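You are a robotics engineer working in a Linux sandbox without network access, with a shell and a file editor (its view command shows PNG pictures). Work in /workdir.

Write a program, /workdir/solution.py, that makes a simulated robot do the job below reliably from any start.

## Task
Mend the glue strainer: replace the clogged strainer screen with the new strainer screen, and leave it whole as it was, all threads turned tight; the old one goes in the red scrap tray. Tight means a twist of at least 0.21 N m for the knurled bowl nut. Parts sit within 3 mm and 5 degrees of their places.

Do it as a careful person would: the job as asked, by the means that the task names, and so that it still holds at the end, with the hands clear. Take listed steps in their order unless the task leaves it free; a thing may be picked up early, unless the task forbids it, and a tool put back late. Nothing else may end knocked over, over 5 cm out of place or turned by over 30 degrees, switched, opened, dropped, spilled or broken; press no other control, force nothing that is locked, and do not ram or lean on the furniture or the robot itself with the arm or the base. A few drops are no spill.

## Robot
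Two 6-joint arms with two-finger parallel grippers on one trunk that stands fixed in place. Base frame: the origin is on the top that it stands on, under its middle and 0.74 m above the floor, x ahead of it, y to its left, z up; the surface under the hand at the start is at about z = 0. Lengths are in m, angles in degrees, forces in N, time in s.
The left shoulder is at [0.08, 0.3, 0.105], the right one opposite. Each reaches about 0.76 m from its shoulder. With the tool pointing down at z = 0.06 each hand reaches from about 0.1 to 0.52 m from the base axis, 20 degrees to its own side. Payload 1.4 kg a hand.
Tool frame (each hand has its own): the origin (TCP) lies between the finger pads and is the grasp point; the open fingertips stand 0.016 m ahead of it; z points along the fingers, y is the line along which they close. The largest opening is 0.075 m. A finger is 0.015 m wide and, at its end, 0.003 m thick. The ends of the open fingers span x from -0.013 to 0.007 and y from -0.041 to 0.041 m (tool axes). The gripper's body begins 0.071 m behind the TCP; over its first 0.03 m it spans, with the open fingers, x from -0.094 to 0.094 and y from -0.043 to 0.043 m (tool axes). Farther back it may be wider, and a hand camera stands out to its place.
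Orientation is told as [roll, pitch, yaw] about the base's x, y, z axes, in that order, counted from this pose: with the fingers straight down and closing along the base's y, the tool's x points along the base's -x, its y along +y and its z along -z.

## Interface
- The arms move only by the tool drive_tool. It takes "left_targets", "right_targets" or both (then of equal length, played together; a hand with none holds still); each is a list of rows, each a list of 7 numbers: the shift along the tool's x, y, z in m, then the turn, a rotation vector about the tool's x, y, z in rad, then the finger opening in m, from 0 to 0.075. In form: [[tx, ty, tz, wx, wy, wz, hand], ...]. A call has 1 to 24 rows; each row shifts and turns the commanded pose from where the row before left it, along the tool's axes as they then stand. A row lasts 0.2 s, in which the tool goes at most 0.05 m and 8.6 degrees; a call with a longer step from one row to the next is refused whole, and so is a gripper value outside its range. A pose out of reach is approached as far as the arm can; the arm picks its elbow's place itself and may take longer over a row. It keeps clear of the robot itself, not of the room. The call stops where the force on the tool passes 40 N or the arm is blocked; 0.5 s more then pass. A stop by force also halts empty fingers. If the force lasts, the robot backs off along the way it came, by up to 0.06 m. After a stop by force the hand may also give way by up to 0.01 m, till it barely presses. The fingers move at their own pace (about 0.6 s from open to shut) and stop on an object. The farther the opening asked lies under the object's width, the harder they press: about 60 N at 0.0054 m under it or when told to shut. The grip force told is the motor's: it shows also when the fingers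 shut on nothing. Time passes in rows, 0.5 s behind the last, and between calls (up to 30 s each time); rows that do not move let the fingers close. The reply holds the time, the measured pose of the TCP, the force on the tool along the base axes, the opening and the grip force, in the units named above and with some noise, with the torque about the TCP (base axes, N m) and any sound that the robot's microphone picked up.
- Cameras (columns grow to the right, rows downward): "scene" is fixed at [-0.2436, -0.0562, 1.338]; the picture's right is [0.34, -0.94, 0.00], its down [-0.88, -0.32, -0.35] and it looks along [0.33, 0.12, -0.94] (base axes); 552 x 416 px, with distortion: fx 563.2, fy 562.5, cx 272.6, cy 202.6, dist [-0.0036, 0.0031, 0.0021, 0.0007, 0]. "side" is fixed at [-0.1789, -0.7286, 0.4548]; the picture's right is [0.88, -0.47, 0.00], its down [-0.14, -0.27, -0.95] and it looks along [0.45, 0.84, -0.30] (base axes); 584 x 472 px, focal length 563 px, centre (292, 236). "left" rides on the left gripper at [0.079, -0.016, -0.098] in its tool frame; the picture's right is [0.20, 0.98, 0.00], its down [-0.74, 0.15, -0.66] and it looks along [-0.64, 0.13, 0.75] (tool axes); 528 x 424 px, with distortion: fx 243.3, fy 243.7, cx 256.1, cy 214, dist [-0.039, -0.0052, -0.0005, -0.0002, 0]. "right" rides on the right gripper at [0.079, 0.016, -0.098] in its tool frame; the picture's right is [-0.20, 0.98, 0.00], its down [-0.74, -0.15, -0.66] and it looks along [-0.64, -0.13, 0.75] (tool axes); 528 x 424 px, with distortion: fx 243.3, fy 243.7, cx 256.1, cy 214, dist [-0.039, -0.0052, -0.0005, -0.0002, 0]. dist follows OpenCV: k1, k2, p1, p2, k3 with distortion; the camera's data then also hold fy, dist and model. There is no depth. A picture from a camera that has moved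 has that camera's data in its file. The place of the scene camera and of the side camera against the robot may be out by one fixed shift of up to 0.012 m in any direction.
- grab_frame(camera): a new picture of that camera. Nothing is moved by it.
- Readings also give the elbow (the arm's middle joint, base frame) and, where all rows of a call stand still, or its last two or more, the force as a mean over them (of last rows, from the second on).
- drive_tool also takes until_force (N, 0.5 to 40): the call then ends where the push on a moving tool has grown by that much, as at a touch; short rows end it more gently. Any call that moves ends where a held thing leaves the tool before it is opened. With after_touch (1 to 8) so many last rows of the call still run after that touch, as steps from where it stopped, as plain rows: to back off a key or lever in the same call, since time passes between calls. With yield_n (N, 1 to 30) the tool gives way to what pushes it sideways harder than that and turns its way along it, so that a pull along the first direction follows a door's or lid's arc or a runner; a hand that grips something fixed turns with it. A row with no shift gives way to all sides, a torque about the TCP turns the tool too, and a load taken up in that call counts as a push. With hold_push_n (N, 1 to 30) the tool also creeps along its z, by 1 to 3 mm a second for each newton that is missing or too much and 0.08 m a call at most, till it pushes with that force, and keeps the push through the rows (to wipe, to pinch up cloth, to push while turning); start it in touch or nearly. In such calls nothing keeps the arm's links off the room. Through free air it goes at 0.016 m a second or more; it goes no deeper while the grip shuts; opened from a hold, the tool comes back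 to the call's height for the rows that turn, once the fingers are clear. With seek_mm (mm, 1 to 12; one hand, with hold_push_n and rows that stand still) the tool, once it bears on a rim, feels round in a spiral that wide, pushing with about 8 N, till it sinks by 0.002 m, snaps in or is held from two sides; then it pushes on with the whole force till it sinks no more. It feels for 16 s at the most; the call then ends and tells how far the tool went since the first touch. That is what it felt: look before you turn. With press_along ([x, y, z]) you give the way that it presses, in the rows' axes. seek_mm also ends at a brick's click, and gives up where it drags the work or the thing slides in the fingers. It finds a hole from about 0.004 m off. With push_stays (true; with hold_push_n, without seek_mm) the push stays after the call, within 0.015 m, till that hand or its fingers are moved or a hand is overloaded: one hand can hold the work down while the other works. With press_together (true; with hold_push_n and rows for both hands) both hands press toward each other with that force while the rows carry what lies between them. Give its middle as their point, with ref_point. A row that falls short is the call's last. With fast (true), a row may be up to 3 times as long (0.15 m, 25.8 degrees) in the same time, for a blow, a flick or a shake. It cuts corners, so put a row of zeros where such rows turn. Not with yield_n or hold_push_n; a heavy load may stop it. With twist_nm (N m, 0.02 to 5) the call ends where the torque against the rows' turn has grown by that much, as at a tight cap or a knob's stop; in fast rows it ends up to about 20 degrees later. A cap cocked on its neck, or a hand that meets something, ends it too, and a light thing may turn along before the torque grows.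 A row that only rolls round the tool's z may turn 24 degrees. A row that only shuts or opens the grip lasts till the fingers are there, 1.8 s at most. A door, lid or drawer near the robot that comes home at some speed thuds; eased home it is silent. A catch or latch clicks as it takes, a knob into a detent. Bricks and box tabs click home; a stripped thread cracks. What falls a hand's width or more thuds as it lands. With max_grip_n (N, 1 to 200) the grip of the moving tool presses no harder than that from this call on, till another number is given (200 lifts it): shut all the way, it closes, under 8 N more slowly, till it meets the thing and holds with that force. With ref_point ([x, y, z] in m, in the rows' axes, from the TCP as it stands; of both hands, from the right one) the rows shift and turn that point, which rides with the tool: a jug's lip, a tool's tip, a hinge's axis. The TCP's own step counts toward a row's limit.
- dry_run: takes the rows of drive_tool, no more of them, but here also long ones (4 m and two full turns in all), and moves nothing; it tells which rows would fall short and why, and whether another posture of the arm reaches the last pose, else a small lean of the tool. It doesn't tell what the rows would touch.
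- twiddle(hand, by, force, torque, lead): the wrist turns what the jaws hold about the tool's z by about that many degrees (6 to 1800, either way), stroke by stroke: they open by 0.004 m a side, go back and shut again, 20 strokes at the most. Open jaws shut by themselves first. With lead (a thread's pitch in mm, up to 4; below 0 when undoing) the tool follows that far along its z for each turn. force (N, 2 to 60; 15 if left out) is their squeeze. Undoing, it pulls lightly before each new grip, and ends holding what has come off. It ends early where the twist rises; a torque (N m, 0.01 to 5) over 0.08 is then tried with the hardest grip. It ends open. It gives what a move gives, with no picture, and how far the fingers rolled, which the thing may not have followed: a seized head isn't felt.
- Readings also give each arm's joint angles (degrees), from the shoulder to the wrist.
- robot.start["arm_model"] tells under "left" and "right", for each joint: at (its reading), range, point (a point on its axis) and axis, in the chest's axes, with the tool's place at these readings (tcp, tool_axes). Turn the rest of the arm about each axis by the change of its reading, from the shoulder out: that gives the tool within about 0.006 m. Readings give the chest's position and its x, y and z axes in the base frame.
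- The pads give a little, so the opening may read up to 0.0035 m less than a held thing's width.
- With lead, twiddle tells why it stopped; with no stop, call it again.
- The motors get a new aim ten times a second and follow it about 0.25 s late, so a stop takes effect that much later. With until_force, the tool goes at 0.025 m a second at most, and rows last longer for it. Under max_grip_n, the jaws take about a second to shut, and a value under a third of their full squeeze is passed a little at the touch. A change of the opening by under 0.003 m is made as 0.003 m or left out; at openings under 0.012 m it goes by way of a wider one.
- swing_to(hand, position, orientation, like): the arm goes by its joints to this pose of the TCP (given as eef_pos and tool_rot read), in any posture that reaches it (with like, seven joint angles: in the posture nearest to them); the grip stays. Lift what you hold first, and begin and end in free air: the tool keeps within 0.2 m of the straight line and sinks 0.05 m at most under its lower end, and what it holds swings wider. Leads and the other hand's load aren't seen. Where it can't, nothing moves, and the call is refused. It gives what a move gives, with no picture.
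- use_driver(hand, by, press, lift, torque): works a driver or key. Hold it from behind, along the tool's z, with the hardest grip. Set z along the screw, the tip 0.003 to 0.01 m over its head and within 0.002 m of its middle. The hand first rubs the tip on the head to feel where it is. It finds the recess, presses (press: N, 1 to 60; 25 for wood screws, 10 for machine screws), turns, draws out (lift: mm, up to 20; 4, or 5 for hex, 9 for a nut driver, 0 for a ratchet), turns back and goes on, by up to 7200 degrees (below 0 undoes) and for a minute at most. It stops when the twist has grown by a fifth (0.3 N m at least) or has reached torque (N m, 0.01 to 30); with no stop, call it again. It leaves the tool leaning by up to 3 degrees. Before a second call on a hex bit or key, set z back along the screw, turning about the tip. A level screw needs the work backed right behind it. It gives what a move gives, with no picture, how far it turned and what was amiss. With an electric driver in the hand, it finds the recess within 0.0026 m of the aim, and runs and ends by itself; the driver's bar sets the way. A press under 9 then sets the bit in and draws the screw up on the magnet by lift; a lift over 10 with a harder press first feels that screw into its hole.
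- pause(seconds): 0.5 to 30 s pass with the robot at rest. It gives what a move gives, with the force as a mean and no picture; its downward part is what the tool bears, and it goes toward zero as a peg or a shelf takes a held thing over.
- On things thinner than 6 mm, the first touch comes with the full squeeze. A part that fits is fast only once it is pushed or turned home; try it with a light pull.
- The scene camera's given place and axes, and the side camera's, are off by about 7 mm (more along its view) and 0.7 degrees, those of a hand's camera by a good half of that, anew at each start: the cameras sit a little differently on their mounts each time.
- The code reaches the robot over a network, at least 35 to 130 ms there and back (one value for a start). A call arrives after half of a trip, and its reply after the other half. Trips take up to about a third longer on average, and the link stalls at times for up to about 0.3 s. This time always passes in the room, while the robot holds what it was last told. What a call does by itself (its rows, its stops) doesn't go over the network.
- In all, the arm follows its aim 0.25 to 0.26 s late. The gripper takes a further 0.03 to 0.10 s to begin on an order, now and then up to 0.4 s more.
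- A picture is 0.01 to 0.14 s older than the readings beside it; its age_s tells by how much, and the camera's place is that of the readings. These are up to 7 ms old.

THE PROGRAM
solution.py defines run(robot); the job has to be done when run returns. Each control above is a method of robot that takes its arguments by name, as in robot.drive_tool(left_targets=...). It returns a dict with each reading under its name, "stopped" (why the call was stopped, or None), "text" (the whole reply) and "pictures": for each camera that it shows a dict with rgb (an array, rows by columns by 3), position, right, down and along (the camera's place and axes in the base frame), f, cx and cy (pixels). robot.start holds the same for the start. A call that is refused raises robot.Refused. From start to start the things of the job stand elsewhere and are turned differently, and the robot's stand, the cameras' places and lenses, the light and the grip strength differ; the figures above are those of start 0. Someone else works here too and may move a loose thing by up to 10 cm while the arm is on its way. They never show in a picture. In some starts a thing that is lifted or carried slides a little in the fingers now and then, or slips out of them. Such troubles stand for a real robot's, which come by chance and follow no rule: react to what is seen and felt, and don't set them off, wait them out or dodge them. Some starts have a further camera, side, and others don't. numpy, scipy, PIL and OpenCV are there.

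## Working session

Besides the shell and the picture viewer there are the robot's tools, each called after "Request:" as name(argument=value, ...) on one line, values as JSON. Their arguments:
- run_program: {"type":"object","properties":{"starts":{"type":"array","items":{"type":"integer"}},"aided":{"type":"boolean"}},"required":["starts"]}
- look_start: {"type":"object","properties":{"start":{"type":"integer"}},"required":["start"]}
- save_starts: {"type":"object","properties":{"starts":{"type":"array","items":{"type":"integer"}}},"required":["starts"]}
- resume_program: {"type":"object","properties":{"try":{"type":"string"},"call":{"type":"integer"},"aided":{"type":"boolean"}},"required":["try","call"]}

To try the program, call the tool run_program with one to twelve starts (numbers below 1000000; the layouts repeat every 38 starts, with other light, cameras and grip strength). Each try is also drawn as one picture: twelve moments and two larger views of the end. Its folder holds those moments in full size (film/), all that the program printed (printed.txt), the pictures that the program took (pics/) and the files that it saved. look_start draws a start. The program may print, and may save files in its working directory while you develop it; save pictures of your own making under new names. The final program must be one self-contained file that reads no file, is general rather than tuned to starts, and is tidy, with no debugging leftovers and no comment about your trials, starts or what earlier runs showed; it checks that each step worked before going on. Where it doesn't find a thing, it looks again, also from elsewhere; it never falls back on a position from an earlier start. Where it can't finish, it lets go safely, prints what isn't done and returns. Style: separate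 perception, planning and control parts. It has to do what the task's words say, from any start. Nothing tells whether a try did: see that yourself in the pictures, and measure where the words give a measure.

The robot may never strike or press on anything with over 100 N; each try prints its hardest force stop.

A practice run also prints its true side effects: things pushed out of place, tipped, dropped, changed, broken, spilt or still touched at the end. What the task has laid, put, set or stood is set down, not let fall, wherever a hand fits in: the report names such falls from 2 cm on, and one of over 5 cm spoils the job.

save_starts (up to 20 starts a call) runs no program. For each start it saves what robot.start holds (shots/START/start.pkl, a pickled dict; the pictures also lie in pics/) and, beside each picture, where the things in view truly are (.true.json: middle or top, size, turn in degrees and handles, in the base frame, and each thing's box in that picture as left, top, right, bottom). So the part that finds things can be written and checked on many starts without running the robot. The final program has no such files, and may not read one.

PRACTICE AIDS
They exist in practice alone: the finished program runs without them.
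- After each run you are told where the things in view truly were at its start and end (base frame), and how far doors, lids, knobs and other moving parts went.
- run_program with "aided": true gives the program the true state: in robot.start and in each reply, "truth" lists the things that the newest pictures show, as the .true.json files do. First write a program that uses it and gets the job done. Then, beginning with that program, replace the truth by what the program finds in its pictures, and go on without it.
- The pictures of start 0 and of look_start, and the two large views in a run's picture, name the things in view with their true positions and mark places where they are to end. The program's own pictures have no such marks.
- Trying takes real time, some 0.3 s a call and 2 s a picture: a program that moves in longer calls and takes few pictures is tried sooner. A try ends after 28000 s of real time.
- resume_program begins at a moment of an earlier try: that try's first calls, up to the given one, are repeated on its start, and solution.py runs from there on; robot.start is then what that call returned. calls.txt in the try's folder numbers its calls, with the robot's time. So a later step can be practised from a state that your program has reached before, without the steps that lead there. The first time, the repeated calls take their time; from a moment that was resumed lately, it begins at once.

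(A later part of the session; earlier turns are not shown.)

```bash
cd /workdir && wc -l src/*.py && cat runs/012_start4/out.txt | tail -150
```

```text
   27 src/00_head.py
  292 src/10_geometry.py
  264 src/20_vision.py
  153 src/21_things.py
  133 src/22_model.py
  143 src/23_finding.py
  203 src/30_planning.py
  157 src/40_control.py
  505 src/50_task.py
 1877 total
106 219.7   7 sight nut n 81 at [251.9   9.2   0.9] col 0.63 sight 1.00 match 0.94 merit 1.57
106 219.7   7 STEP part collar goal aside
107 219.7   7 sight leaflet n 243 at [362.3 232.5   0. ] col 0.47 sight 0.55 match 0.55 merit 0.88
107 219.7   8 sight leaflet n 22485 at [359.6 233.6  -0. ] col 0.52 sight 0.55 match 0.52 merit 0.91
107 219.7   8 sight scrap tray n 243 at [ 214.8 -162.1   -0.1] col 0.85 sight 1.00 match 0.48 merit 1.33
107 219.7   8 sight new screen n 81 at [115.8  -4.7   0.1] col 0.70 sight 1.00 match 0.91 merit 1.61
107 219.7   8 sight nut n 16 at [245.   16.7   0. ] col 0.39 sight 0.21 match 0.33 merit 0.54
107 219.7   8 sight nut n 1115 at [238.3  14.3   0. ] col 0.51 sight 0.30 match 0.30 merit 0.68
107 219.7   8 grip part collar side left room 0.018 pitch 10.0 heading -3.0671
108 221.4   8 travel left 2 [ 53.9 -16.9 104.1  83.5  89.2  -0.9]
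110 223.8   8 strainer sight 0.83 match 0.82 tip [-0.2  0.   0.3]
110 223.8   8 look tool [172.5 152.2 183.9] lag [-1.  -2.2 -1.4  0.2] F [-0.9 -0.7  0.2] M [0.01, -0.04, 0.04] op 0.0444
112 225.2   8 strainer sight 0.91 match 0.87 tip [-0.3 -0.5 -0.2]
112 225.2   8 look tool [173.8 156.1 151.8] lag [-0.1  1.1  0.8  0.4] F [ 0.6 -0.4  0.9] M [0.02, -0.01, 0.06] op 0.0444
117 230.9   8 sight collar n 1 at [ 2.6  0.1 16. ] col 1.00 sight 0.66 match 0.91 merit 1.74
117 230.9   8 sight collar n 585 at [ 3.3  0.1 15. ] col 1.00 sight 0.66 match 0.93 merit 1.75
117 230.9   8 look tool [174.2 152.7 174.1] lag [ 1. -0.  0.  0.] F [-0.3  1.7 -0.9] M [0.0, -0.05, 0.04] op 0.0232 | load [174.4 152.6 162.3] tilt [-0.7  0.7] true (array([171., 148., 161.]), -90.0, 0)
117 230.9   9 travel left 3 [  7.9 -11.5 118.6  65.8  85.8 -27.4]
119 234.9   9 sight collar n 1 at [ 3.   0.2 15.5] col 0.99 sight 0.67 match 0.94 merit 1.76
119 234.9   9 sight collar n 585 at [ 3.   0.2 15.5] col 0.99 sight 0.67 match 0.94 merit 1.76
119 234.9   9 look tool [277.1 277.6 106.7] lag [-3.  -2.3  0.5  0.1] F [-0.5 -0.9  0.5] M [-0.01, -0.01, -0.01] op 0.0232 | load [276.8 278.   95.4] tilt [ 0.2 -0. ] true (array([281., 267.,  94.]), -70.0, 1)
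121 239.0   9 down tool [282.2 280.3  17.3] lag [ 1.4 -0.   8.   0.1] F [1.3 1.  7.9] M [-0.1, 0.11, -0.03] op 0.0232 | load [282.  280.7   6.1] tilt [-0.1 -0.2] true (array([287., 271.,   5.]), -70.0, 0)
124 242.5   9 look tool [286.5 286.  102.9] lag [-0.4  0.5 -1.4 -0. ] F [ 0.  -0.8 -1.6] M [-0.03, -0.04, -0.02] op 0.0442
124 242.5   9 sight collar n 81 at [284.3 281.1   0.6] col 1.00 sight 1.00 match 0.82 merit 1.82
124 242.5   9 STEP part bowl goal aside
125 242.5  10 sight leaflet n 243 at [362.6 232.5   0. ] col 0.33 sight 0.55 match 0.66 merit 0.81
125 242.5  10 sight leaflet n 22485 at [363.1 244.1   0. ] col 0.38 sight 0.54 match 0.67 merit 0.88
125 242.5  10 sight scrap tray n 243 at [ 204.  -162.    -0.2] col 0.97 sight 1.00 match 0.98 merit 1.95
125 242.5  10 sight new screen n 81 at [115.8  -4.6   0.1] col 0.70 sight 1.00 match 0.92 merit 1.62
125 242.5  10 sight nut n 81 at [244.2   4.2   0. ] col 1.00 sight 1.00 match 0.94 merit 1.94
125 242.5  10 grip part bowl side left room 0.033 pitch 25.0 heading 16.9722
126 244.1  10 travel left 2 [ 58.1 -26.3 102.   82.   99.   21.5]
128 246.9  10 strainer sight 0.40 match 0.85 tip [ 0.4 -0.1  0.4]
128 246.9  10 look tool [170.4 154.3 220.6] lag [ 0.6 -0.8 -1.5 -0.2] F [0.2 0.5 0.7] M [-0.02, -0.03, 0.01] op 0.0742
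130 249.5  10 strainer sight 0.78 match 0.79 tip [ 1.1  0.1 -0.4]
130 249.5  10 look tool [170.2 154.3 119.2] lag [-0.2 -0.9  1.   0.2] F [0.5 0.5 1. ] M [-0.02, 0.01, -0.05] op 0.0742
135 257.4  10 sight bowl n 1 at [25.5  0.7 61.2] col 0.44 sight 0.72 match 0.77 merit 1.10
135 257.4  10 sight bowl n 585 at [24.6  0.9 61.9] col 0.48 sight 0.72 match 0.66 merit 1.04
135 257.4  10 look tool [169.  156.  221.1] lag [-1.6  1.1 -1.6 -0.1] F [ 0.6  1.1 -2.3] M [-0.02, -0.01, -0.06] op 0.055 | load [171.3 155.  195.8] tilt [-0.2  0.1] true (array([169., 152., 195.]), -90.0, 0)
135 257.4  11 travel left 3 [-18.9 -25.5 117.5  68.8 104.7  33.4]
137 262.2  11 sight bowl n 1 at [24.8  0.2 61.7] col 0.11 sight 0.73 match 0.45 merit 0.49
137 262.2  11 sight bowl n 585 at [24.5 -0.1 69.4] col 0.16 sight 0.76 match 0.37 merit 0.48
137 262.2  11 look tool [246.3 380.5 156.4] lag [-2.8 -2.2  0.1 -0.6] F [-0.1 -0.3  0.3] M [0.01, 0.02, 0.01] op 0.055 | load [247.2 382.5 131.1] tilt [0.3 0.3] true (array([258., 374., 130.]), -1.0, 1)
137 262.2  11 sight collar n 631 at [362.  393.5   0. ] col 0.00 sight 0.82 match 0.17 merit 0.15
139 266.0  11 down tool [249.8 384.1  67.5] lag [ 0.2 -1.5  7.  -0.1] F [ 0.2 -0.7  5.5] M [0.0, 0.29, 0.03] op 0.055 | load [251.2 386.3  42.3] tilt [-1.  -0.2] true (array([262., 377.,  41.]), 0.0, 0)
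142 268.7  11 look tool [248.8 385.7 116.5] lag [ 0.  -1.1 -2.3  0. ] F [-0.1  0.3 -0.1] M [0.02, -0.03, 0.0] op 0.0741
142 268.7  11 sight collar n 562 at [328.5 385.6   0. ] col 0.00 sight 1.00 match 0.07 merit 0.07
142 268.7  11 sight bowl n 81 at [255.2 389.7  -0. ] col 0.18 sight 1.00 match 0.18 merit 0.36
142 268.7  11 sight bowl n 2422 at [365.  498.7  -0.2] col 0.55 sight 1.00 match 0.17 merit 0.72
142 268.7  11 TROUBLE what the bowl does not stand where it was put
144 269.7  11 sight leaflet n 243 at [362.5 232.7   0. ] col 0.56 sight 0.55 match 0.73 merit 1.10
144 269.7  12 sight leaflet n 22485 at [362.9 244.2   0. ] col 0.54 sight 0.54 match 0.81 merit 1.14
144 269.7  12 sight scrap tray n 243 at [ 203.5 -160.6   -0. ] col 0.97 sight 1.00 match 0.96 merit 1.92
144 269.7  12 sight new screen n 81 at [115.9  -4.8   0.1] col 0.70 sight 1.00 match 0.91 merit 1.61
144 269.7  12 sight nut n 81 at [244.5   4.2   0. ] col 1.00 sight 1.00 match 0.91 merit 1.91
144 269.7  12 sight collar n 81 at [294.9 275.1   0. ] col 1.00 sight 1.00 match 0.99 merit 1.99
144 269.7  12 travel left 2 [ 40.9 -30.2 108.1  79.2  91.    4. ]
146 274.4  12 look tool [193.8 192.4 205. ] lag [ 1.2  0.4 -0.5  0.4] F [-0.7  0.5 -0.3] M [-0.03, -0.03, -0.01] op 0.0741
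146 274.4  12 sight bowl n 8989 at [348.8 350.9   0.1] col 0.69 sight 1.00 match 0.18 merit 0.87
147 274.4  13 sight bowl n 12346 at [-36.7 430.4  -0. ] col 0.67 sight 0.62 match 0.40 merit 0.99
147 274.4  13 travel left 2 [ 51.9 -12.8 111.5  59.6  89.7   1.6]
149 277.5  13 look tool [229.   95.9 147.3] lag [2.3 1.1 0.2 0.4] F [-0.3  0.1  0.1] M [0.02, 0.02, 0.02] op 0.0741
149 277.5  14 sight bowl n 8103 at [ 376.6 -190.5    0.2] col 0.44 sight 0.78 match 0.20 merit 0.61
150 277.5  14 sight bowl n 11774 at [-36.8 471.   -0. ] col 0.70 sight 0.64 match 0.37 merit 1.00
150 277.5  15 travel left 2 [ 78.3  -9.9 104.   63.5  91.8   7.5]
152 281.0  15 look tool [120.5  32.5 168.3] lag [-1.6  0.1  0.1  0. ] F [ 0.4  0.9 -2.8] M [-0.08, -0.02, -0.03] op 0.0741
152 281.0  15 sight bowl n 12097 at [ 336.3 -227.7    0.3] col 0.60 sight 1.00 match 0.24 merit 0.84
153 281.0  16 sight bowl n 12602 at [270.2 382.5   0. ] col 0.56 sight 0.58 match 0.75 merit 1.13
153 281.0  16 grip part bowl side left room 0.0381 pitch 25.0 heading 20.6675
154 283.1  16 travel left 2 [-17.6 -24.7 124.7  58.2 100.8  22.3]
156 287.9  16 look tool [267.7 380.9 124.8] lag [ 1.   1.7  0.4 -0.6] F [-0.4 -1.5 -0.5] M [0.04, 0.01, -0.03] op 0.0741
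156 287.9  16 sight collar n 478 at [337.9 290.6  -0. ] col 0.00 sight 0.68 match 0.26 merit 0.21
156 287.9  16 sight bowl n 81 at [270.9 386.3  -0. ] col 0.32 sight 1.00 match 0.04 merit 0.36
156 287.9  16 sight bowl n 2276 at [228.3 490.7   0.1] col 0.61 sight 1.00 match 0.15 merit 0.76
156 287.9  16 TROUBLE what the bowl is not where it was
159 289.9  16 sight leaflet n 243 at [362.4 232.1   0. ] col 0.55 sight 0.55 match 0.73 merit 1.09
159 289.9  16 sight leaflet n 22485 at [363.  244.1   0. ] col 0.58 sight 0.54 match 0.74 merit 1.13
159 289.9  16 sight scrap tray n 243 at [ 203.6 -160.6   -0. ] col 0.96 sight 1.00 match 0.94 merit 1.90
159 289.9  17 sight new screen n 81 at [115.7  -4.7   0. ] col 0.70 sight 1.00 match 0.86 merit 1.56
159 289.9  17 sight nut n 81 at [244.4   4.3   0. ] col 1.00 sight 1.00 match 0.91 merit 1.91
159 289.9  17 sight collar n 81 at [294.8 275.2   0. ] col 1.00 sight 1.00 match 1.00 merit 2.00
159 289.9  17 travel left 2 [ 40.9 -30.2 108.1  79.2  91.    4. ]
161 294.1  17 look tool [193.9 191.4 204.8] lag [ 1.2 -0.6 -0.5  0.4] F [ 0.5 -0.2 -0.2] M [-0.02, 0.02, -0.01] op 0.0741
161 294.1  17 sight bowl n 9048 at [344.4 349.1   0.2] col 0.70 sight 1.00 match 0.17 merit 0.87
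162 294.1  18 sight bowl n 12337 at [-36.6 428.5   0. ] col 0.67 sight 0.63 match 0.38 merit 0.97
162 294.1  18 travel left 2 [ 51.9 -12.8 111.5  59.6  89.7   1.6]
164 297.2  18 look tool [226.1  96.4 147.3] lag [-0.7  1.7  0.2  0.5] F [ 0.1 -2.1 -0.2] M [-0.03, -0.05, 0.06] op 0.0741
164 297.2  19 sight bowl n 8174 at [ 381.3 -191.8   -0.1] col 0.43 sight 1.00 match 0.20 merit 0.63
165 297.2  19 sight bowl n 11788 at [-36.9 471.7   0. ] col 0.70 sight 0.64 match 0.39 merit 1.01
165 297.2  20 travel left 2 [ 78.3  -9.9 104.   63.5  91.8   7.5]
167 300.8  20 look tool [120.5  31.8 168.2] lag [-1.7 -0.6  0.1 -0. ] F [ 0.8  0.8 -0.7] M [0.0, 0.01, 0.02] op 0.0741
167 300.8  20 sight bowl n 12124 at [ 337.4 -228.7    0.1] col 0.60 sight 1.00 match 0.24 merit 0.84
168 300.8  21 sight bowl n 12604 at [270.4 382.3   0. ] col 0.56 sight 0.58 match 0.73 merit 1.12
168 300.8  21 grip part bowl side left room 0.0381 pitch 25.0 heading 20.6646
169 302.9  21 travel left 2 [-17.6 -24.7 124.7  58.2 100.8  22.3]
171 307.7  21 look tool [267.2 378.1 125. ] lag [ 0.3 -1.2  0.5 -0.8] F [0.5 0.1 0.7] M [0.02, 0.01, -0.04] op 0.0741
171 307.7  21 sight collar n 513 at [337.3 287.4   0. ] col 0.00 sight 0.68 match 0.20 merit 0.17
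171 307.7  21 sight bowl n 81 at [276.3 390.4  -0.1] col 0.33 sight 1.00 match 0.08 merit 0.41
171 307.7  21 sight bowl n 2290 at [240.  494.6  -0. ] col 0.61 sight 0.90 match 0.08 merit 0.69
171 307.7  21 TROUBLE what the bowl is not where it was
174 309.6  21 sight leaflet n 243 at [362.4 232.4   0. ] col 0.56 sight 0.55 match 0.73 merit 1.10
174 309.6  22 sight leaflet n 22485 at [362.8 244.2   0. ] col 0.55 sight 0.54 match 0.77 merit 1.12
174 309.6  22 sight scrap tray n 243 at [ 203.8 -162.2   -0.2] col 0.96 sight 1.00 match 0.94 merit 1.90
174 309.6  22 sight new screen n 81 at [115.8  -4.7   0.1] col 0.70 sight 1.00 match 0.90 merit 1.60
174 309.6  22 sight nut n 81 at [244.3   4.2   0. ] col 1.00 sight 1.00 match 0.92 merit 1.92
174 309.6  22 sight collar n 81 at [295. 275.   0.] col 1.00 sight 1.00 match 1.00 merit 2.00
174 309.6  22 travel left 2 [ 40.9 -30.2 108.1  79.2  91.    4. ]
176 313.9  22 look tool [193.7 192.  205.4] lag [ 1.1 -0.1 -0.   0.5] F [ 1.5 -0.3  2. ] M [0.0, 0.06, 0.04] op 0.0741
176 313.9  22 sight bowl n 8960 at [349.3 351.4   0.1] col 0.69 sight 1.00 match 0.17 merit 0.86
177 313.9  23 sight bowl n 12343 at [-36.7 432.3  -0. ] col 0.68 sight 0.62 match 0.38 merit 0.98
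177 313.9  23 travel left 2 [ 51.9 -12.8 111.5  59.6  89.7   1.6]
179 317.0  23 look tool [227.7  95.4 148.8] lag [0.9 0.7 1.7 0.4] F [ 0.3 -0.2  1.9] M [0.05, -0.01, 0.04] op 0.0741
179 317.0  24 sight bowl n 8174 at [ 379.5 -195.8   -0. ] col 0.42 sight 0.97 match 0.20 merit 0.61
180 317.0  24 sight bowl n 11771 at [-36.9 475.   -0. ] col 0.70 sight 0.61 match 0.39 merit 1.00
180 317.0  25 travel left 2 [ 78.3  -9.9 104.   63.5  91.8   7.5]
182 320.6  25 look tool [122.1  31.9 168.9] lag [-0.1 -0.7  0.5 -0. ] F [ 0.9  0.5 -0.6] M [0.02, -0.01, -0.06] op 0.0741
182 320.6  25 sight bowl n 12102 at [ 338.  -231.4   -0. ] col 0.60 sight 1.00 match 0.24 merit 0.84
183 320.6  26 sight bowl n 12561 at [270.4 382.3   0. ] col 0.56 sight 0.55 match 0.74 merit 1.10
183 320.6  26 grip part bowl side left room 0.0381 pitch 25.0 heading 20.6642
184 322.6  26 travel left 2 [-17.6 -24.7 124.7  58.2 100.8  22.3]
186 327.3  26 look tool [266.9 377.1 126.4] lag [-0.1 -2.2  2.  -0.5] F [ 1.5 -0.7  0.5] M [0.0, 0.02, -0.01] op 0.0741
186 327.3  26 sight collar n 515 at [338.3 287.4   0. ] col 0.00 sight 0.68 match 0.25 merit 0.20
186 327.3  26 sight bowl n 81 at [271.6 387.   -0.1] col 0.26 sight 1.00 match 0.05 merit 0.32
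186 327.3  26 sight bowl n 2301 at [228.2 491.2  -0. ] col 0.61 sight 1.00 match 0.15 merit 0.76
186 327.3  26 TROUBLE what the bowl is not where it was
189 329.3  26 sight leaflet n 243 at [362.6 232.6   0. ] col 0.56 sight 0.55 match 0.73 merit 1.10
189 329.3  26 sight scrap tray n 243 at [ 203.6 -162.3   -0.2] col 0.97 sight 1.00 match 0.96 merit 1.92
189 329.3  26 sight new screen n 81 at [115.8  -4.6   0.1] col 0.70 sight 1.00 match 0.88 merit 1.58
189 329.3  26 sight nut n 81 at [244.3   4.3   0. ] col 1.00 sight 1.00 match 0.93 merit 1.93
189 329.3  26 sight collar n 81 at [294.9 275.1   0. ] col 1.00 sight 1.00 match 1.00 merit 2.00
189 329.3  27 travel left 2 [ 40.9 -30.2 108.1  79.2  91.    4. ]
191 333.3  27 look tool [193.7 191.8 205.3] lag [ 1.  -0.3 -0.2  0.7] F [ 0.5 -0.4 -0.5] M [-0.03, -0.01, 0.01] op 0.0741
191 333.3  27 sight bowl n 8962 at [344.6 349.1   0.1] col 0.70 sight 1.00 match 0.15 merit 0.84
192 333.3  28 sight bowl n 12342 at [-36.7 431.8   0. ] col 0.68 sight 0.62 match 0.43 merit 1.02
192 333.3  28 travel left 2 [ 51.9 -12.8 111.5  59.6  89.7   1.6]
194 336.4  28 look tool [228.7  96.5 148. ] lag [1.9 1.8 0.9 0.3] F [ 1.  -0.4  1.8] M [0.04, 0.0, 0.01] op 0.0741
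194 336.4  28 sight bowl n 8128 at [ 380.3 -191.4   -0. ] col 0.44 sight 0.98 match 0.19 merit 0.62
195 336.4  29 sight bowl n 11765 at [-36.9 471.2  -0. ] col 0.70 sight 0.62 match 0.40 merit 1.01
195 336.4  29 travel left 2 [ 78.3  -9.9 104.   63.5  91.8   7.5]
197 339.9  29 look tool [122.8  32.6 168. ] lag [ 0.7  0.  -0.3 -0.1] F [ 1.1  1.5 -0.8] M [-0.01, 0.05, -0.01] op 0.0741
197 339.9  30 sight bowl n 12089 at [ 336.5 -229.     0.2] col 0.59 sight 1.00 match 0.25 merit 0.84
198 339.9  30 sight bowl n 12564 at [270.4 382.3   0. ] col 0.56 sight 0.55 match 0.75 merit 1.11
198 339.9  31 grip part bowl side left room 0.0381 pitch 25.0 heading 20.6648
199 341.9  31 travel left 2 [-17.6 -24.7 124.7  58.2 100.8  22.3]
201 346.7  31 look tool [268.  377.7 127. ] lag [ 1.1 -1.7  2.5 -0.7] F [ 0.5 -0.1  0.5] M [-0.01, 0.01, -0.02] op 0.0741
201 346.7  31 sight collar n 494 at [338.1 286.4  -0. ] col 0.00 sight 0.64 match 0.18 merit 0.15
201 346.7  31 sight bowl n 81 at [272.2 386.5   0. ] col 0.30 sight 1.00 match 0.05 merit 0.35
201 346.7  31 sight bowl n 2294 at [228.9 492.2  -0. ] col 0.61 sight 1.00 match 0.13 merit 0.74
201 346.7  31 TROUBLE what the bowl is not where it was
Stopped: the bowl is not where it was. Not done: bowl aside; retainer aside; clogged screen into the tray; new screen onto the stud; retainer onto the stud; bowl onto the stud; collar onto the stud; nut onto the stud
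```

```bash
cd /workdir && cat src/00_head.py src/10_geometry.py src/20_vision.py
```

```text
"""Replace the clogged screen of the glue strainer and close the strainer again.

The file has five parts: geometry (poses, arms, the things of the job), perception
(finding those things in pictures), planning (grips and free paths), control (moving
one arm) and the task, which uses the others step by step.
Lengths are in m and angles in rad. A pose is a 4 x 4 matrix in the base frame.
"""
import copy
from dataclasses import dataclass

import cv2
import numpy as np
from scipy import ndimage
from scipy.optimize import least_squares
from scipy.sparse.csgraph import dijkstra
from scipy.spatial.transform import Rotation

MM = 0.001
DEG = np.pi / 180
UP = np.array([0.0, 0.0, 1.0])
SIDES = ("left", "right")


class Trouble(Exception):
    """A step did not work out."""


# ======================================================================================
# Geometry
# ======================================================================================

FINGERS_DOWN = np.diag([-1.0, 1.0, -1.0])


def unit(v):
    return v / np.maximum(np.linalg.norm(v, axis=-1, keepdims=True), 1e-12)


def wrap(angle):
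    return (angle + np.pi) % (2 * np.pi) - np.pi


def turn(vector):
    """Rotation matrices of rotation vectors."""
    vector = np.array(vector, float)
    matrices = Rotation.from_rotvec(vector.reshape(-1, 3)).as_matrix()
    return matrices.reshape(vector.shape + (3,))


def turn_vector(matrix):
    """Rotation vectors of rotation matrices."""
    vectors = Rotation.from_matrix(matrix.reshape(-1, 3, 3)).as_rotvec()
    return vectors.reshape(matrix.shape[:-1])


def pose(place=(0, 0, 0), axes=np.eye(3)):
    place, axes = np.asarray(place, float), np.asarray(axes, float)
    result = np.zeros(np.broadcast_shapes(place.shape[:-1], axes.shape[:-2]) + (4, 4))
    result[..., :3, :3], result[..., :3, 3], result[..., 3, 3] = axes, place, 1
    return result


def level_pose(x, y, yaw=0.0, z=0.0):
    """Poses of things that stand upright."""
    x, y, yaw, z = np.broadcast_arrays(x, y, yaw, z)
    return pose(np.stack([x, y, z], -1), turn(yaw[..., None] * UP))


def place_of(frame):
    return frame[..., :3, 3]


def yaw_of(frame):
    return np.arctan2(frame[..., 1, 0], frame[..., 0, 0])


def inverse(frame):
    back = np.swapaxes(frame[..., :3, :3], -1, -2)
    return pose(-(back @ frame[..., :3, 3:])[..., 0], back)


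def carry(frame, points):
    """Points (..., n, 3) given in a frame, expressed in that frame's parent."""
    return points @ np.swapaxes(frame[..., :3, :3], -1, -2) + frame[..., None, :3, 3]


def nudge(frame, step):
    """A pose shifted by step[:3] and turned about its origin by step[3:], in parent axes."""
    step = np.asarray(step, float)
    return pose(place_of(frame) + step[..., :3], turn(step[..., 3:]) @ frame[..., :3, :3])


def step_between(start, end):
    """The nudge that takes start to end."""
    change = end[..., :3, :3] @ np.swapaxes(start[..., :3, :3], -1, -2)
    return np.concatenate([place_of(end) - place_of(start), turn_vector(change)], -1)


def raised(frame, height):
    return pose(place_of(frame) + np.multiply.outer(height, UP), frame[..., :3, :3])


def squared_up(axes):
    """The rotation matrix nearest to three rounded axes, given as rows."""
    u, _, vt = np.linalg.svd(np.transpose(axes))
    return u @ vt


@dataclass
class Solid:
    """A box, or a cylinder along its z, grown all round by `pad`."""
    frame: np.ndarray
    half: tuple
    round: bool = False
    pad: float = 0.0

    def moved(self, frame):
        return Solid(frame @ self.frame, self.half, self.round, self.pad)

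    def distance(self, points):
        local = np.abs((points - place_of(self.frame)) @ self.frame[:3, :3])
        if self.round:
            local = np.stack([np.hypot(local[..., 0], local[..., 1]), local[..., 2]], -1)
        beyond = local - (self.half[1:] if self.round else self.half)
        outside = np.sqrt((np.maximum(beyond, 0) ** 2).sum(-1))
        return outside + np.minimum(beyond.max(-1), 0) - self.pad

    def corners(self):
        """Points whose convex hull is about the solid."""
        x, y, z = np.add(self.half, self.pad)
        if self.round:
            rim = [(x * np.cos(a), x * np.sin(a)) for a in np.arange(24) * np.pi / 12]
        else:
            rim = [(x, y), (-x, y), (-x, -y), (x, -y)]
        return carry(self.frame, np.array([(*xy, h) for xy in rim for h in (-z, z)]))


def box(half_x, half_y, bottom, top, x=0.0, y=0.0):
    return Solid(pose((x, y, (bottom + top) / 2)), (half_x, half_y, (top - bottom) / 2))


def drum(radius, bottom, top, x=0.0, y=0.0):
    return Solid(pose((x, y, (bottom + top) / 2)), (radius, radius, (top - bottom) / 2), True)


def capsule(start, end, radius):
    span = np.subtract(end, start)
    axes = Rotation.align_vectors([unit(span)], [UP])[0].as_matrix()
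    return Solid(pose(np.add(start, end) / 2, axes), (0, 0, np.linalg.norm(span) / 2), True, radius)


class Chain:
    """The six joints of an arm as its motors know them."""
    JOINTS = [0, 1, 3, 4, 5, 6]

    def __init__(self, start, side):
        model, chest = start["arm_model"][side], np.array(start["chest position"])
        self.zero = np.array(model["at"])[self.JOINTS] * DEG
        self.low, self.high = np.array(model["range"])[self.JOINTS].T * DEG
        self.points = np.array(model["point"])[self.JOINTS] + chest
        self.axes = unit(np.array(model["axis"])[self.JOINTS])
        self.cross = np.cross(np.eye(3), self.axes[:, None])
        self.tool = pose(model["tcp"] + chest, squared_up(model["tool_axes"]))
        self.base = self.points[0, :2]

    def moved(self, frame):
        other = copy.copy(self)
        other.points, other.axes = carry(frame, self.points), self.axes @ frame[:3, :3].T
        other.cross = np.cross(np.eye(3), other.axes[:, None])
        other.tool, other.base = frame @ self.tool, other.points[0, :2]
        return other

    def links(self, q):
        """How each link has moved from the model's posture: (..., 6, 4, 4)."""
        angle = (q - self.zero)[..., None, None]
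        axes = np.eye(3) + np.sin(angle) * self.cross + (1 - np.cos(angle)) * (self.cross @ self.cross)
        moves = pose(self.points - (axes @ self.points[..., None])[..., 0], axes)
        for i in range(1, 6):
            moves[..., i, :, :] = moves[..., i - 1, :, :] @ moves[..., i, :, :]
        return moves

    def forward(self, q):
        return self.links(q)[..., 5, :, :] @ self.tool

    def skeleton(self, q):
        """The tool's pose and a point and the direction of each joint's axis."""
        moves = self.links(q)
        points = carry(moves, self.points[:, None])[..., 0, :]
        axes = (moves[..., :3, :3] @ self.axes[..., None])[..., 0]
        return moves[..., 5, :, :] @ self.tool, points, axes

    def bearing(self, place):
        """The direction in which a place lies from this arm's foot."""
        return np.arctan2(place[..., 1] - self.base[1], place[..., 0] - self.base[0])

    def solve(self, goal, seed=None):
        """Joint angles for tool poses, with the elbow up; NaN where there are none."""
        q = np.zeros(goal.shape[:-2] + (6,))
        if seed is None:
            q[...] = np.array([0, 10, 100, 60, 90, 0]) * DEG
            q[..., 0] = self.bearing(place_of(goal)) * self.axes[0, 2]
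        else:
            q[...] = seed
        for _ in range(20):
            tool, points, axes = self.skeleton(q)
            miss = step_between(tool, goal) * [1, 1, 1, 0.2, 0.2, 0.2]
            if np.abs(miss).max() < 1e-6:
                break
            rates = np.concatenate([np.cross(axes, place_of(tool)[..., None, :] - points), 0.2 * axes], -1)
            normal = rates @ np.swapaxes(rates, -1, -2) + 1e-5 * np.eye(6)
            change = np.linalg.solve(normal, rates @ miss[..., None])[..., 0]
            q += change / np.maximum(1, np.abs(change).max(-1, keepdims=True) / 0.5)
        q[np.abs(miss).max(-1) > 1e-4] = np.nan
        return q

    def levers(self, q):
        """The lever with which the hand's weight turns each joint."""
        tool, points, axes = self.skeleton(q)
        middle = carry(tool, np.array([[-0.044, 0, -0.12]]))
        return (axes * np.cross(middle - points, -UP)).sum(-1)


@dataclass(eq=False)
class Thing:
    """Something that stands on the top. Its frame lies in its underside."""
    name: str
    body: list          # solids in that frame


@dataclass(eq=False)
class Part(Thing):
    """A round part of the strainer."""
    radius: float
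    height: float
    hole: float         # radius of the hole in its top
    hub: float          # height of a narrower lower end
    seat: float         # height of its underside in the whole strainer
    entry: float        # height of its underside from which on it has to be well centred
    reach: float        # height above its underside down to which the fingertips go
    tint: str           # how it stands out, see TINTS
    squeeze: float      # grip force, N
    pitch: float        # the hand's lean that suits it best


def strainer_parts():
    """The parts on the stud from the bottom up, and the new screen."""
    def part(name, sizes, tint, squeeze, pitch):
        sizes = np.array(sizes) * MM
        return Part(name, [drum(sizes[0], 0, sizes[1])], *sizes, tint, squeeze, pitch * DEG)

    stack = [part("clogged screen", (17, 62, 13, 0, 42, 50, 34), "brass", 25, 20),
             part("retainer", (18, 11, 4.8, 0, 104, 144, 1.5), "blue", 35, 10),
             part("bowl", (27, 82, 4.8, 0, 42, 66, 50), "light", 25, 25),
             part("collar", (12, 9, 4.8, 0, 124, 144, 1.5), "red", 35, 10),
             part("nut", (15.9, 18, 4.1, 5, 133, 144, 3), "brass", 60, 10)]
    return stack, part("new screen", (17, 62, 13, 0, 42, 50, 34), "any", 25, 20)


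STUD_RADIUS, STUD_TOP = 4 * MM, 143.4 * MM
THREAD_PITCH, THREAD_TURNS = 1.25 * MM, 6
STUD = drum(STUD_RADIUS, 0.042, STUD_TOP)
STRAINER = Thing("strainer", [box(0.045, 0.060, 0, 0.009), box(0.034, 0.036, 0, 0.042),
                              box(0.010, 0.073, 0.014, 0.034), drum(0.0315, 0.042, 0.049), STUD])

TRAY_HALF, TRAY_FLOOR, TRAY_HEIGHT = (0.065, 0.055), 0.004, 0.030
TRAY = Thing("scrap tray", [box(*TRAY_HALF, 0, TRAY_HEIGHT)])

# The leaflet's frame lies in the middle of its front edge, x pointing to its back.
LEAFLET_HALF_WIDTH, LEAFLET_LENGTH = 0.21, 0.306
LEAFLET_BOARD = pose(axes=turn([0, 30 * DEG, 0]))
LEAFLET = Thing("leaflet", [box(0.004, LEAFLET_HALF_WIDTH, 0, LEAFLET_LENGTH, x=0.004).moved(LEAFLET_BOARD),
                            box(0.097, LEAFLET_HALF_WIDTH, 0, 0.006, x=0.097),
                            box(0.020, 0.175, 0, 0.19, x=0.13)])

MAST = [drum(0.051, 0, 0.05), drum(0.046, 0, 0.075), drum(0.036, 0, 0.11, x=-0.004),
        capsule((-0.015, 0, 0.11), (-0.165, 0, 0.55), 0.022)]

FINGER_TIP = 16 * MM
FULL_OPENING = 0.075


def hand_spheres(side, opening):
    """Rows of (x, y, z, radius) in the tool frame that cover the gripper and its camera."""
    spheres = []
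    for z, back, radius in [(14, -5, 2), (8, -8, 2.5), (0, -15, 3), (-10, -24, 4), (-22, -35, 6),
                            (-36, -50, 9), (-52, -80, 12)]:
        front = 8 - radius
        for x in np.linspace(back, front, int((front - back) / (2 * radius + 6)) + 2):
            spheres += [(x, s * (opening / MM / 2 + radius), z, radius) for s in (-1, 1)]
    spheres += [(x, y, -90, 21) for x in (-74, -44, -13) for y in (-26, 0, 26)]
    spheres += [(-44, 0, z, 35) for z in (-125, -160, -195)] + [(-80, 0, -122, 22)]
    spheres += [(x, 0, -133 + x / 5, 9) for x in (0, 16, 32, 48, 64)]
    spheres += [(84, -16 if side == "left" else 16, -109, 19)]
    return np.array(spheres) * MM


def part_spheres(part, in_hand):
    """Rows of (x, y, z, radius) in the tool frame that cover a held part."""
    size = min(part.height / 2, part.radius / 2)
    heights = np.linspace(size, part.height - size, int(part.height / size / 2))
    centres = [((part.radius - size) * np.cos(a), (part.radius - size) * np.sin(a), z)
               for a in np.arange(8) * np.pi / 4 for z in heights]
    return np.c_[carry(in_hand, np.array(centres)), np.full(len(centres), size)]


def arm_capsules(chain, q, whole=True):
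    """An arm as an obstacle; without `whole`, just what its own hand can run into."""
    tool, points, _ = chain.skeleton(q)
    solids = [capsule([*chain.base, 0], points[0], 0.045), capsule(points[0], points[1], 0.045),
              capsule(points[1], points[2], 0.04), box(0.038, 0.102, 0, 0.008, *chain.base)]
    if whole:
        hand = carry(tool, np.array([(-44, 0, -195), (-44, 0, -70), (-20, -45, -55), (-20, 45, -55),
                                     (0, -38, 5), (0, 38, 5), (0, 0, -130), (84, 0, -109)]) * MM)
        solids += [capsule(points[2], points[3], 0.07), capsule(points[3], points[4], 0.055),
                   capsule(hand[0], hand[1], 0.06), capsule(hand[2], hand[4], 0.03),
                   capsule(hand[3], hand[5], 0.03), capsule(hand[6], hand[7], 0.035)]
    return solids


# ======================================================================================
# Perception
# ======================================================================================

# A tint is a direction in log(red, green, blue) in which a thing stands out.
TINTS = {"blue": (-1, 0, 1), "not blue": (1, 0, -1), "red": (1, -1, 0), "brass": (0.6, 0.6, -0.9),
         "dark": (-0.4, -0.4, -0.4), "light": (0.4, 0.4, 0.4), "any": (0, 0, 0)}


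def ramp(value, low, high):
    return np.clip((value - low) / (high - low), 0, 1)


def blocked(eye, points, solids, grow=0.0):
    """Whether a solid lies between the eye and each point."""
    hidden = np.zeros(points.shape[:-1], bool)
    for solid in solids:
        half = np.add(solid.half, solid.pad + grow)
        start = (eye - place_of(solid.frame)) @ solid.frame[:3, :3]
        span = (points - eye) @ solid.frame[:3, :3]
        span = np.where(np.abs(span) < 1e-9, 1e-9, span)
        ends = (-half - start) / span, (half - start) / span
        enter, leave = np.minimum(*ends).max(-1), np.maximum(*ends).min(-1)
        if solid.round:
            square = (span[..., :2] ** 2).sum(-1)
            middle = -(span[..., :2] @ start[:2]) / square
            width = middle ** 2 - (start[:2] @ start[:2] - half[0] ** 2) / square
            width = np.sign(width) * np.sqrt(np.abs(width))
            enter, leave = np.maximum(enter, middle - width), np.minimum(leave, middle + width)
        hidden |= (enter < leave) & (enter > 0) & (enter < 1)
    return hidden


class View:
    """A picture, the camera that took it, and maps of its colours and edges."""

    def __init__(self, picture):
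        self.given = pose(picture["position"], squared_up([picture[k] for k in ("right", "down", "along")]))
        self.frame = self.given
        self.focal = np.array([picture["f"], picture.get("fy", picture["f"])])
        self.centre = np.array([picture["cx"], picture["cy"]])
        self.dist = picture.get("dist", np.zeros(5))
        self.rgb = cv2.GaussianBlur(np.asarray(picture["rgb"], np.float32), (0, 0), 0.5)
        self.size = np.array(self.rgb.shape[1::-1])
        self.open = np.ones(self.rgb.shape[:2], np.uint8)      # 0 where the hand itself shows
        self.maps = {}

    def eye(self):
        return place_of(self.frame)

    def pixels(self, points):
        """Where points show; far outside the picture if they lie behind or beside the camera."""
        local = (points - self.eye()) @ self.frame[:3, :3]
        depth = np.maximum(local[..., 2], 1e-6)
        x, y = local[..., 0] / depth, local[..., 1] / depth
        k1, k2, p1, p2, k3 = self.dist
        r2 = np.minimum(x * x + y * y, 3.0)
        gain = 1 + r2 * (k1 + r2 * (k2 + r2 * k3))
        bent = [x * (gain + 2 * p1 * y) + p2 * r2, y * (gain + 2 * p2 * x) + p1 * r2]
        return np.clip(np.stack(bent, -1) * self.focal + self.centre, -1e4, 1e4)

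    def at(self, image, pixels):
        """The values of a map at pixels; 0 outside it and on the hand."""
        column, row = np.moveaxis(np.rint(pixels).astype(int), -1, 0)
        inside = (column > 0) & (column < self.size[0] - 1) & (row > 0) & (row < self.size[1] - 1)
        column, row = column * inside, row * inside
        return image[row, column] * (inside & (self.open[row, column] > 0))

    def shows(self, points):
        return self.at(self.open, self.pixels(points)) > 0

    def leave_out(self, corners):
        hull = cv2.convexHull(np.rint(self.pixels(corners)).astype(np.int32))
        cv2.fillConvexPoly(self.open, hull, 0)
        cv2.polylines(self.open, [hull], True, 0, 4)

    def colours_at(self, pixels):
        pixels = pixels.astype(np.float32)
        return cv2.remap(self.rgb, pixels[..., 0], pixels[..., 1], cv2.INTER_LINEAR,
                         borderMode=cv2.BORDER_REPLICATE)

    def map(self, name):
        """From 0 to 1, how much each pixel has a colour, the bare top counting as grey."""
        if name not in self.maps:
            logs = np.log(self.rgb + 8)
            top = self.pixels(np.mgrid[-0.04:0.3:0.01, -0.45:0.45:0.01, 0:1].reshape(3, -1).T)
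            top = top[self.at(self.open, top) > 0]
            grey = np.log(self.colours_at(top[None])[0] + 8) if len(top) > 100 else logs.reshape(-1, 3)
            level = logs.mean(-1) - np.median(grey.mean(1))
            red, green, blue = np.moveaxis(logs - np.median(grey - grey.mean(1, keepdims=True), 0), -1, 0)
            self.maps.update(red=ramp(red - green, 0.4, 0.7), blue=ramp(blue - red, 0.2, 0.5),
                             brass=ramp(green - blue, 0.2, 0.5) * ramp(red - green, -0.05, 0.05),
                             coloured=ramp(np.ptp([red, green, blue], axis=0), 0.2, 0.45),
                             dark=ramp(-level, 0.3, 0.9), light=ramp(level, 0, 0.25))
        return self.maps[name]

    def edges(self, blur):
        """Complex map: the strength of edges, from 0 to 1, at twice the angle of their normal."""
        if blur not in self.maps:
            logs = cv2.GaussianBlur(np.log(self.rgb + 20), (0, 0), 0.7)
            dx, dy = (cv2.Sobel(logs, -1, *order, scale=1 / 8) for order in ((1, 0), (0, 1)))
            xx, yy, xy = (cv2.GaussianBlur(m.mean(-1), (0, 0), blur) for m in (dx * dx, dy * dy, dx * dy))
            self.maps[blur] = (xx - yy + 2j * xy) / (xx + yy + 0.015 ** 2 / blur)
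        return self.maps[blur]


@dataclass
class Outline:
    """Points on the edges of a thing, as seen from one or many eyes."""
    points: np.ndarray      # (..., n, 3)
    along: np.ndarray       # the edge's direction
    inward: np.ndarray      # toward the side that has the tint
    tint: np.ndarray
    weight: np.ndarray      # (..., n, 1); 0 where the edge is not to be seen

    @staticmethod
    def of(points, along, inward, tint, weight=1.0):
        *vectors, weight = np.broadcast_arrays(points, along, inward, np.array(TINTS[tint], float),
                                               np.asarray(weight, float)[..., None])
        return Outline(*vectors, weight[..., :1])

    @staticmethod
    def join(pieces):
        lead = np.broadcast_shapes(*(piece.points.shape[:-2] for piece in pieces))
        return Outline(*(np.concatenate([np.broadcast_to(a, lead + a.shape[-2:]) for a in arrays], -2)
                         for arrays in zip(*(vars(piece).values() for piece in pieces))))

    def moved(self, frame):
        axes = np.swapaxes(frame[..., :3, :3], -1, -2)
        return Outline(carry(frame, self.points), self.along @ axes, self.inward @ axes, self.tint, self.weight)

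    def part(self, chosen):
        return Outline(*(values[chosen] for values in vars(self).values()))

    def behind(self, solids, eye, grow=1.5 * MM):
        """The outline without what the solids hide."""
        seen = ~blocked(eye, self.points, solids, grow)
        return Outline(self.points, self.along, self.inward, self.tint, self.weight * seen[..., None])


def segment(start, end, inward, count, tint, weight=1.0):
    start, end = np.asarray(start, float)[..., None, :], np.asarray(end, float)[..., None, :]
    points = start + (end - start) * ((np.arange(count)[:, None] + 1) / (count + 1))
    return Outline.of(points, unit(end - start), np.asarray(inward, float)[..., None, :], tint,
                      np.asarray(weight)[..., None])


def arc(radius, height, middle, half, count, tint, weight=1.0):
    """Part of a level circle about the z axis, reaching `half` to either side of the angle `middle`."""
    angles = np.asarray(middle)[..., None] + np.multiply.outer(half, (2 * np.arange(count) + 1) / count - 1)
    outward = np.stack([np.cos(angles), np.sin(angles), 0 * angles], -1)
    return Outline.of(radius * outward + height * UP, np.cross(UP, outward), -outward, tint,
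                      np.asarray(weight)[..., None])


def facing(eye, radius):
    """The direction of the eye from the z axis, and half the angle of a cylinder that it sees."""
    away = np.maximum(np.hypot(eye[..., 0], eye[..., 1]), radius)
    return np.arctan2(eye[..., 1], eye[..., 0]), np.arccos(radius / away)


def flanks(eye, radius, bottom, top, count, tint):
    """The two lines that bound an upright cylinder."""
    middle, half = facing(eye, radius)
    lines = []
    for angle in (middle - half, middle + half):
        outward = np.stack([np.cos(angle), np.sin(angle), 0 * angle], -1)
        foot = radius * outward
        lines.append(segment(foot + bottom * UP, foot + top * UP, -outward, count, tint, half > 0.3))
    return Outline.join(lines)


def drum_outline(eye, radius, bottom, top, count, tint):
    """The silhouette of an upright cylinder, from above."""
    middle, half = facing(eye, radius)
    return Outline.join([arc(radius, top, middle + np.pi, np.pi - half, count, tint),
                         arc(radius, bottom, middle, half, count * 2 // 3, tint, half > 0.3),
                         flanks(eye, radius, bottom, top, int(count * (top - bottom) / radius / 7) + 1, tint)])


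def box_outline(eye, half_x, half_y, bottom, top, count, tint):
    """The silhouette of a level box from above, without its upright edges."""
    pieces = []
    for x, y in ((1, 0), (0, 1), (-1, 0), (0, -1)):
        outward = np.array([x, y, 0.0])
        middle, side = outward * [half_x, half_y, 0], np.array([-y * half_x, x * half_y, 0])
        middle = middle + np.where((eye - middle) @ outward > 0, bottom, top)[..., None] * UP
        pieces.append(segment(middle - side, middle + side, -outward, count, tint))
    return Outline.join(pieces)


def likeness(view, outline, blur):
    """From about 0 to 1, how well the picture's edges run along outlines (..., n)."""
    pixels = view.pixels(outline.points)
    along = view.pixels(outline.points + 0.2 * MM * outline.along) - pixels
    along = along[..., 0] + 1j * along[..., 1]
    agreement = -(view.at(view.edges(blur), pixels) * np.conj(along) ** 2).real / (np.abs(along) ** 2 + 1e-12)
    weight = outline.weight[..., 0]
    return (agreement * weight).sum(-1) / np.maximum(weight.sum(-1), 1)


def trace(view, outline, reach):
    """Look across an outline, `reach` pixels either way, for the edges it stands for.

    Returns the pixels found, the normals there, their weights, and which points were in sight.
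    """
    pixels = view.pixels(outline.points)
    along = unit(view.pixels(outline.points + 0.1 * MM * outline.along) - pixels)
    normals = np.stack([-along[:, 1], along[:, 0]], 1)
    inward = view.pixels(outline.points + 0.1 * MM * outline.inward) - pixels
    normals *= np.where((normals * inward).sum(1) < 0, -1, 1)[:, None]
    shifts = np.arange(-reach - 1.5, reach + 1.6, 0.25)
    colours = view.colours_at(pixels[:, None] + shifts[:, None] * normals[:, None])
    strength = np.linalg.norm(colours[:, 9:-3] - colours[:, 3:-9], axis=-1)
    logs = np.log(colours + 8)
    tinted = ((logs[:, 12:] - logs[:, :-12]) * outline.tint[:, None]).sum(-1)
    strength *= np.where(outline.tint.any(1)[:, None], ramp(tinted, 0, 0.2), 1)
    shifts = shifts[6:-6]
    peaks = strength == ndimage.maximum_filter1d(strength, 5, axis=1)
    peaks[:, [0, -1]] = False
    merit = peaks * np.sqrt(strength) * np.exp(-(shifts / reach) ** 2)
    best = merit.argmax(1)
    in_sight = (view.at(view.open, pixels) > 0) & (outline.weight[:, 0] > 0)
    found = ramp((strength * peaks)[np.arange(len(best)), best], 4, 12) * in_sight
    return pixels + shifts[best, None] * normals, normals, found * outline.weight[:, 0], in_sight


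@dataclass
class Fit:
    """A thing's pose as fitted to the edges in one picture."""
    frame: np.ndarray
    rates: np.ndarray       # |rates @ nudge - misses| is how badly a nudged pose fits the edges alone
    misses: np.ndarray
    in_sight: float         # share of the outline that could be seen
    matched: float          # share of that which lies on an edge


EDGE_NOISE = 0.7    # pixels


def fit_outline(view, outline_from, start, spread, reaches, hiders=()):
    """Move a thing from `start` till its outline lies on the picture's edges.

    outline_from(eye) gives the outline in the thing's own frame; `spread` holds the
    standard deviations, or the covariance, of the nudge that may be needed.
    """
    stiffness = np.linalg.inv(np.diag(np.square(spread)) if np.ndim(spread) == 1 else spread)
    step, probes = np.zeros(6), np.vstack([np.zeros(6), 1e-6 * np.eye(6)])
    for reach in reaches:
        frame = nudge(start, step)
        outline = outline_from(carry(inverse(frame), view.eye()[None])[0])
        found, normals, weight, in_sight = trace(view, outline.moved(frame).behind(hiders, view.eye()), reach)
        for _ in range(4):
            frame = nudge(start, step)
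            off = ((found - view.pixels(carry(nudge(frame, probes), outline.points))) * normals).sum(-1)
            trust = np.sqrt(weight / (1 + (off[0] / max(reach / 4, 0.5)) ** 2)) / max(reach / 4, EDGE_NOISE)
            rates, misses = (off[0] - off[1:]).T / 1e-6 * trust[:, None], off[0] * trust
            step += np.linalg.solve(rates.T @ rates + stiffness, rates.T @ misses - stiffness @ step)
    basis, rates = np.linalg.qr(rates)
    on_edge = (weight > 0.3 * outline.weight[:, 0]) & (np.abs(off[0]) < 1)
    return Fit(frame, rates, basis.T @ misses, in_sight.sum() / max((outline.weight > 0).sum(), 1),
               on_edge.sum() / max(in_sight.sum(), 1))
```

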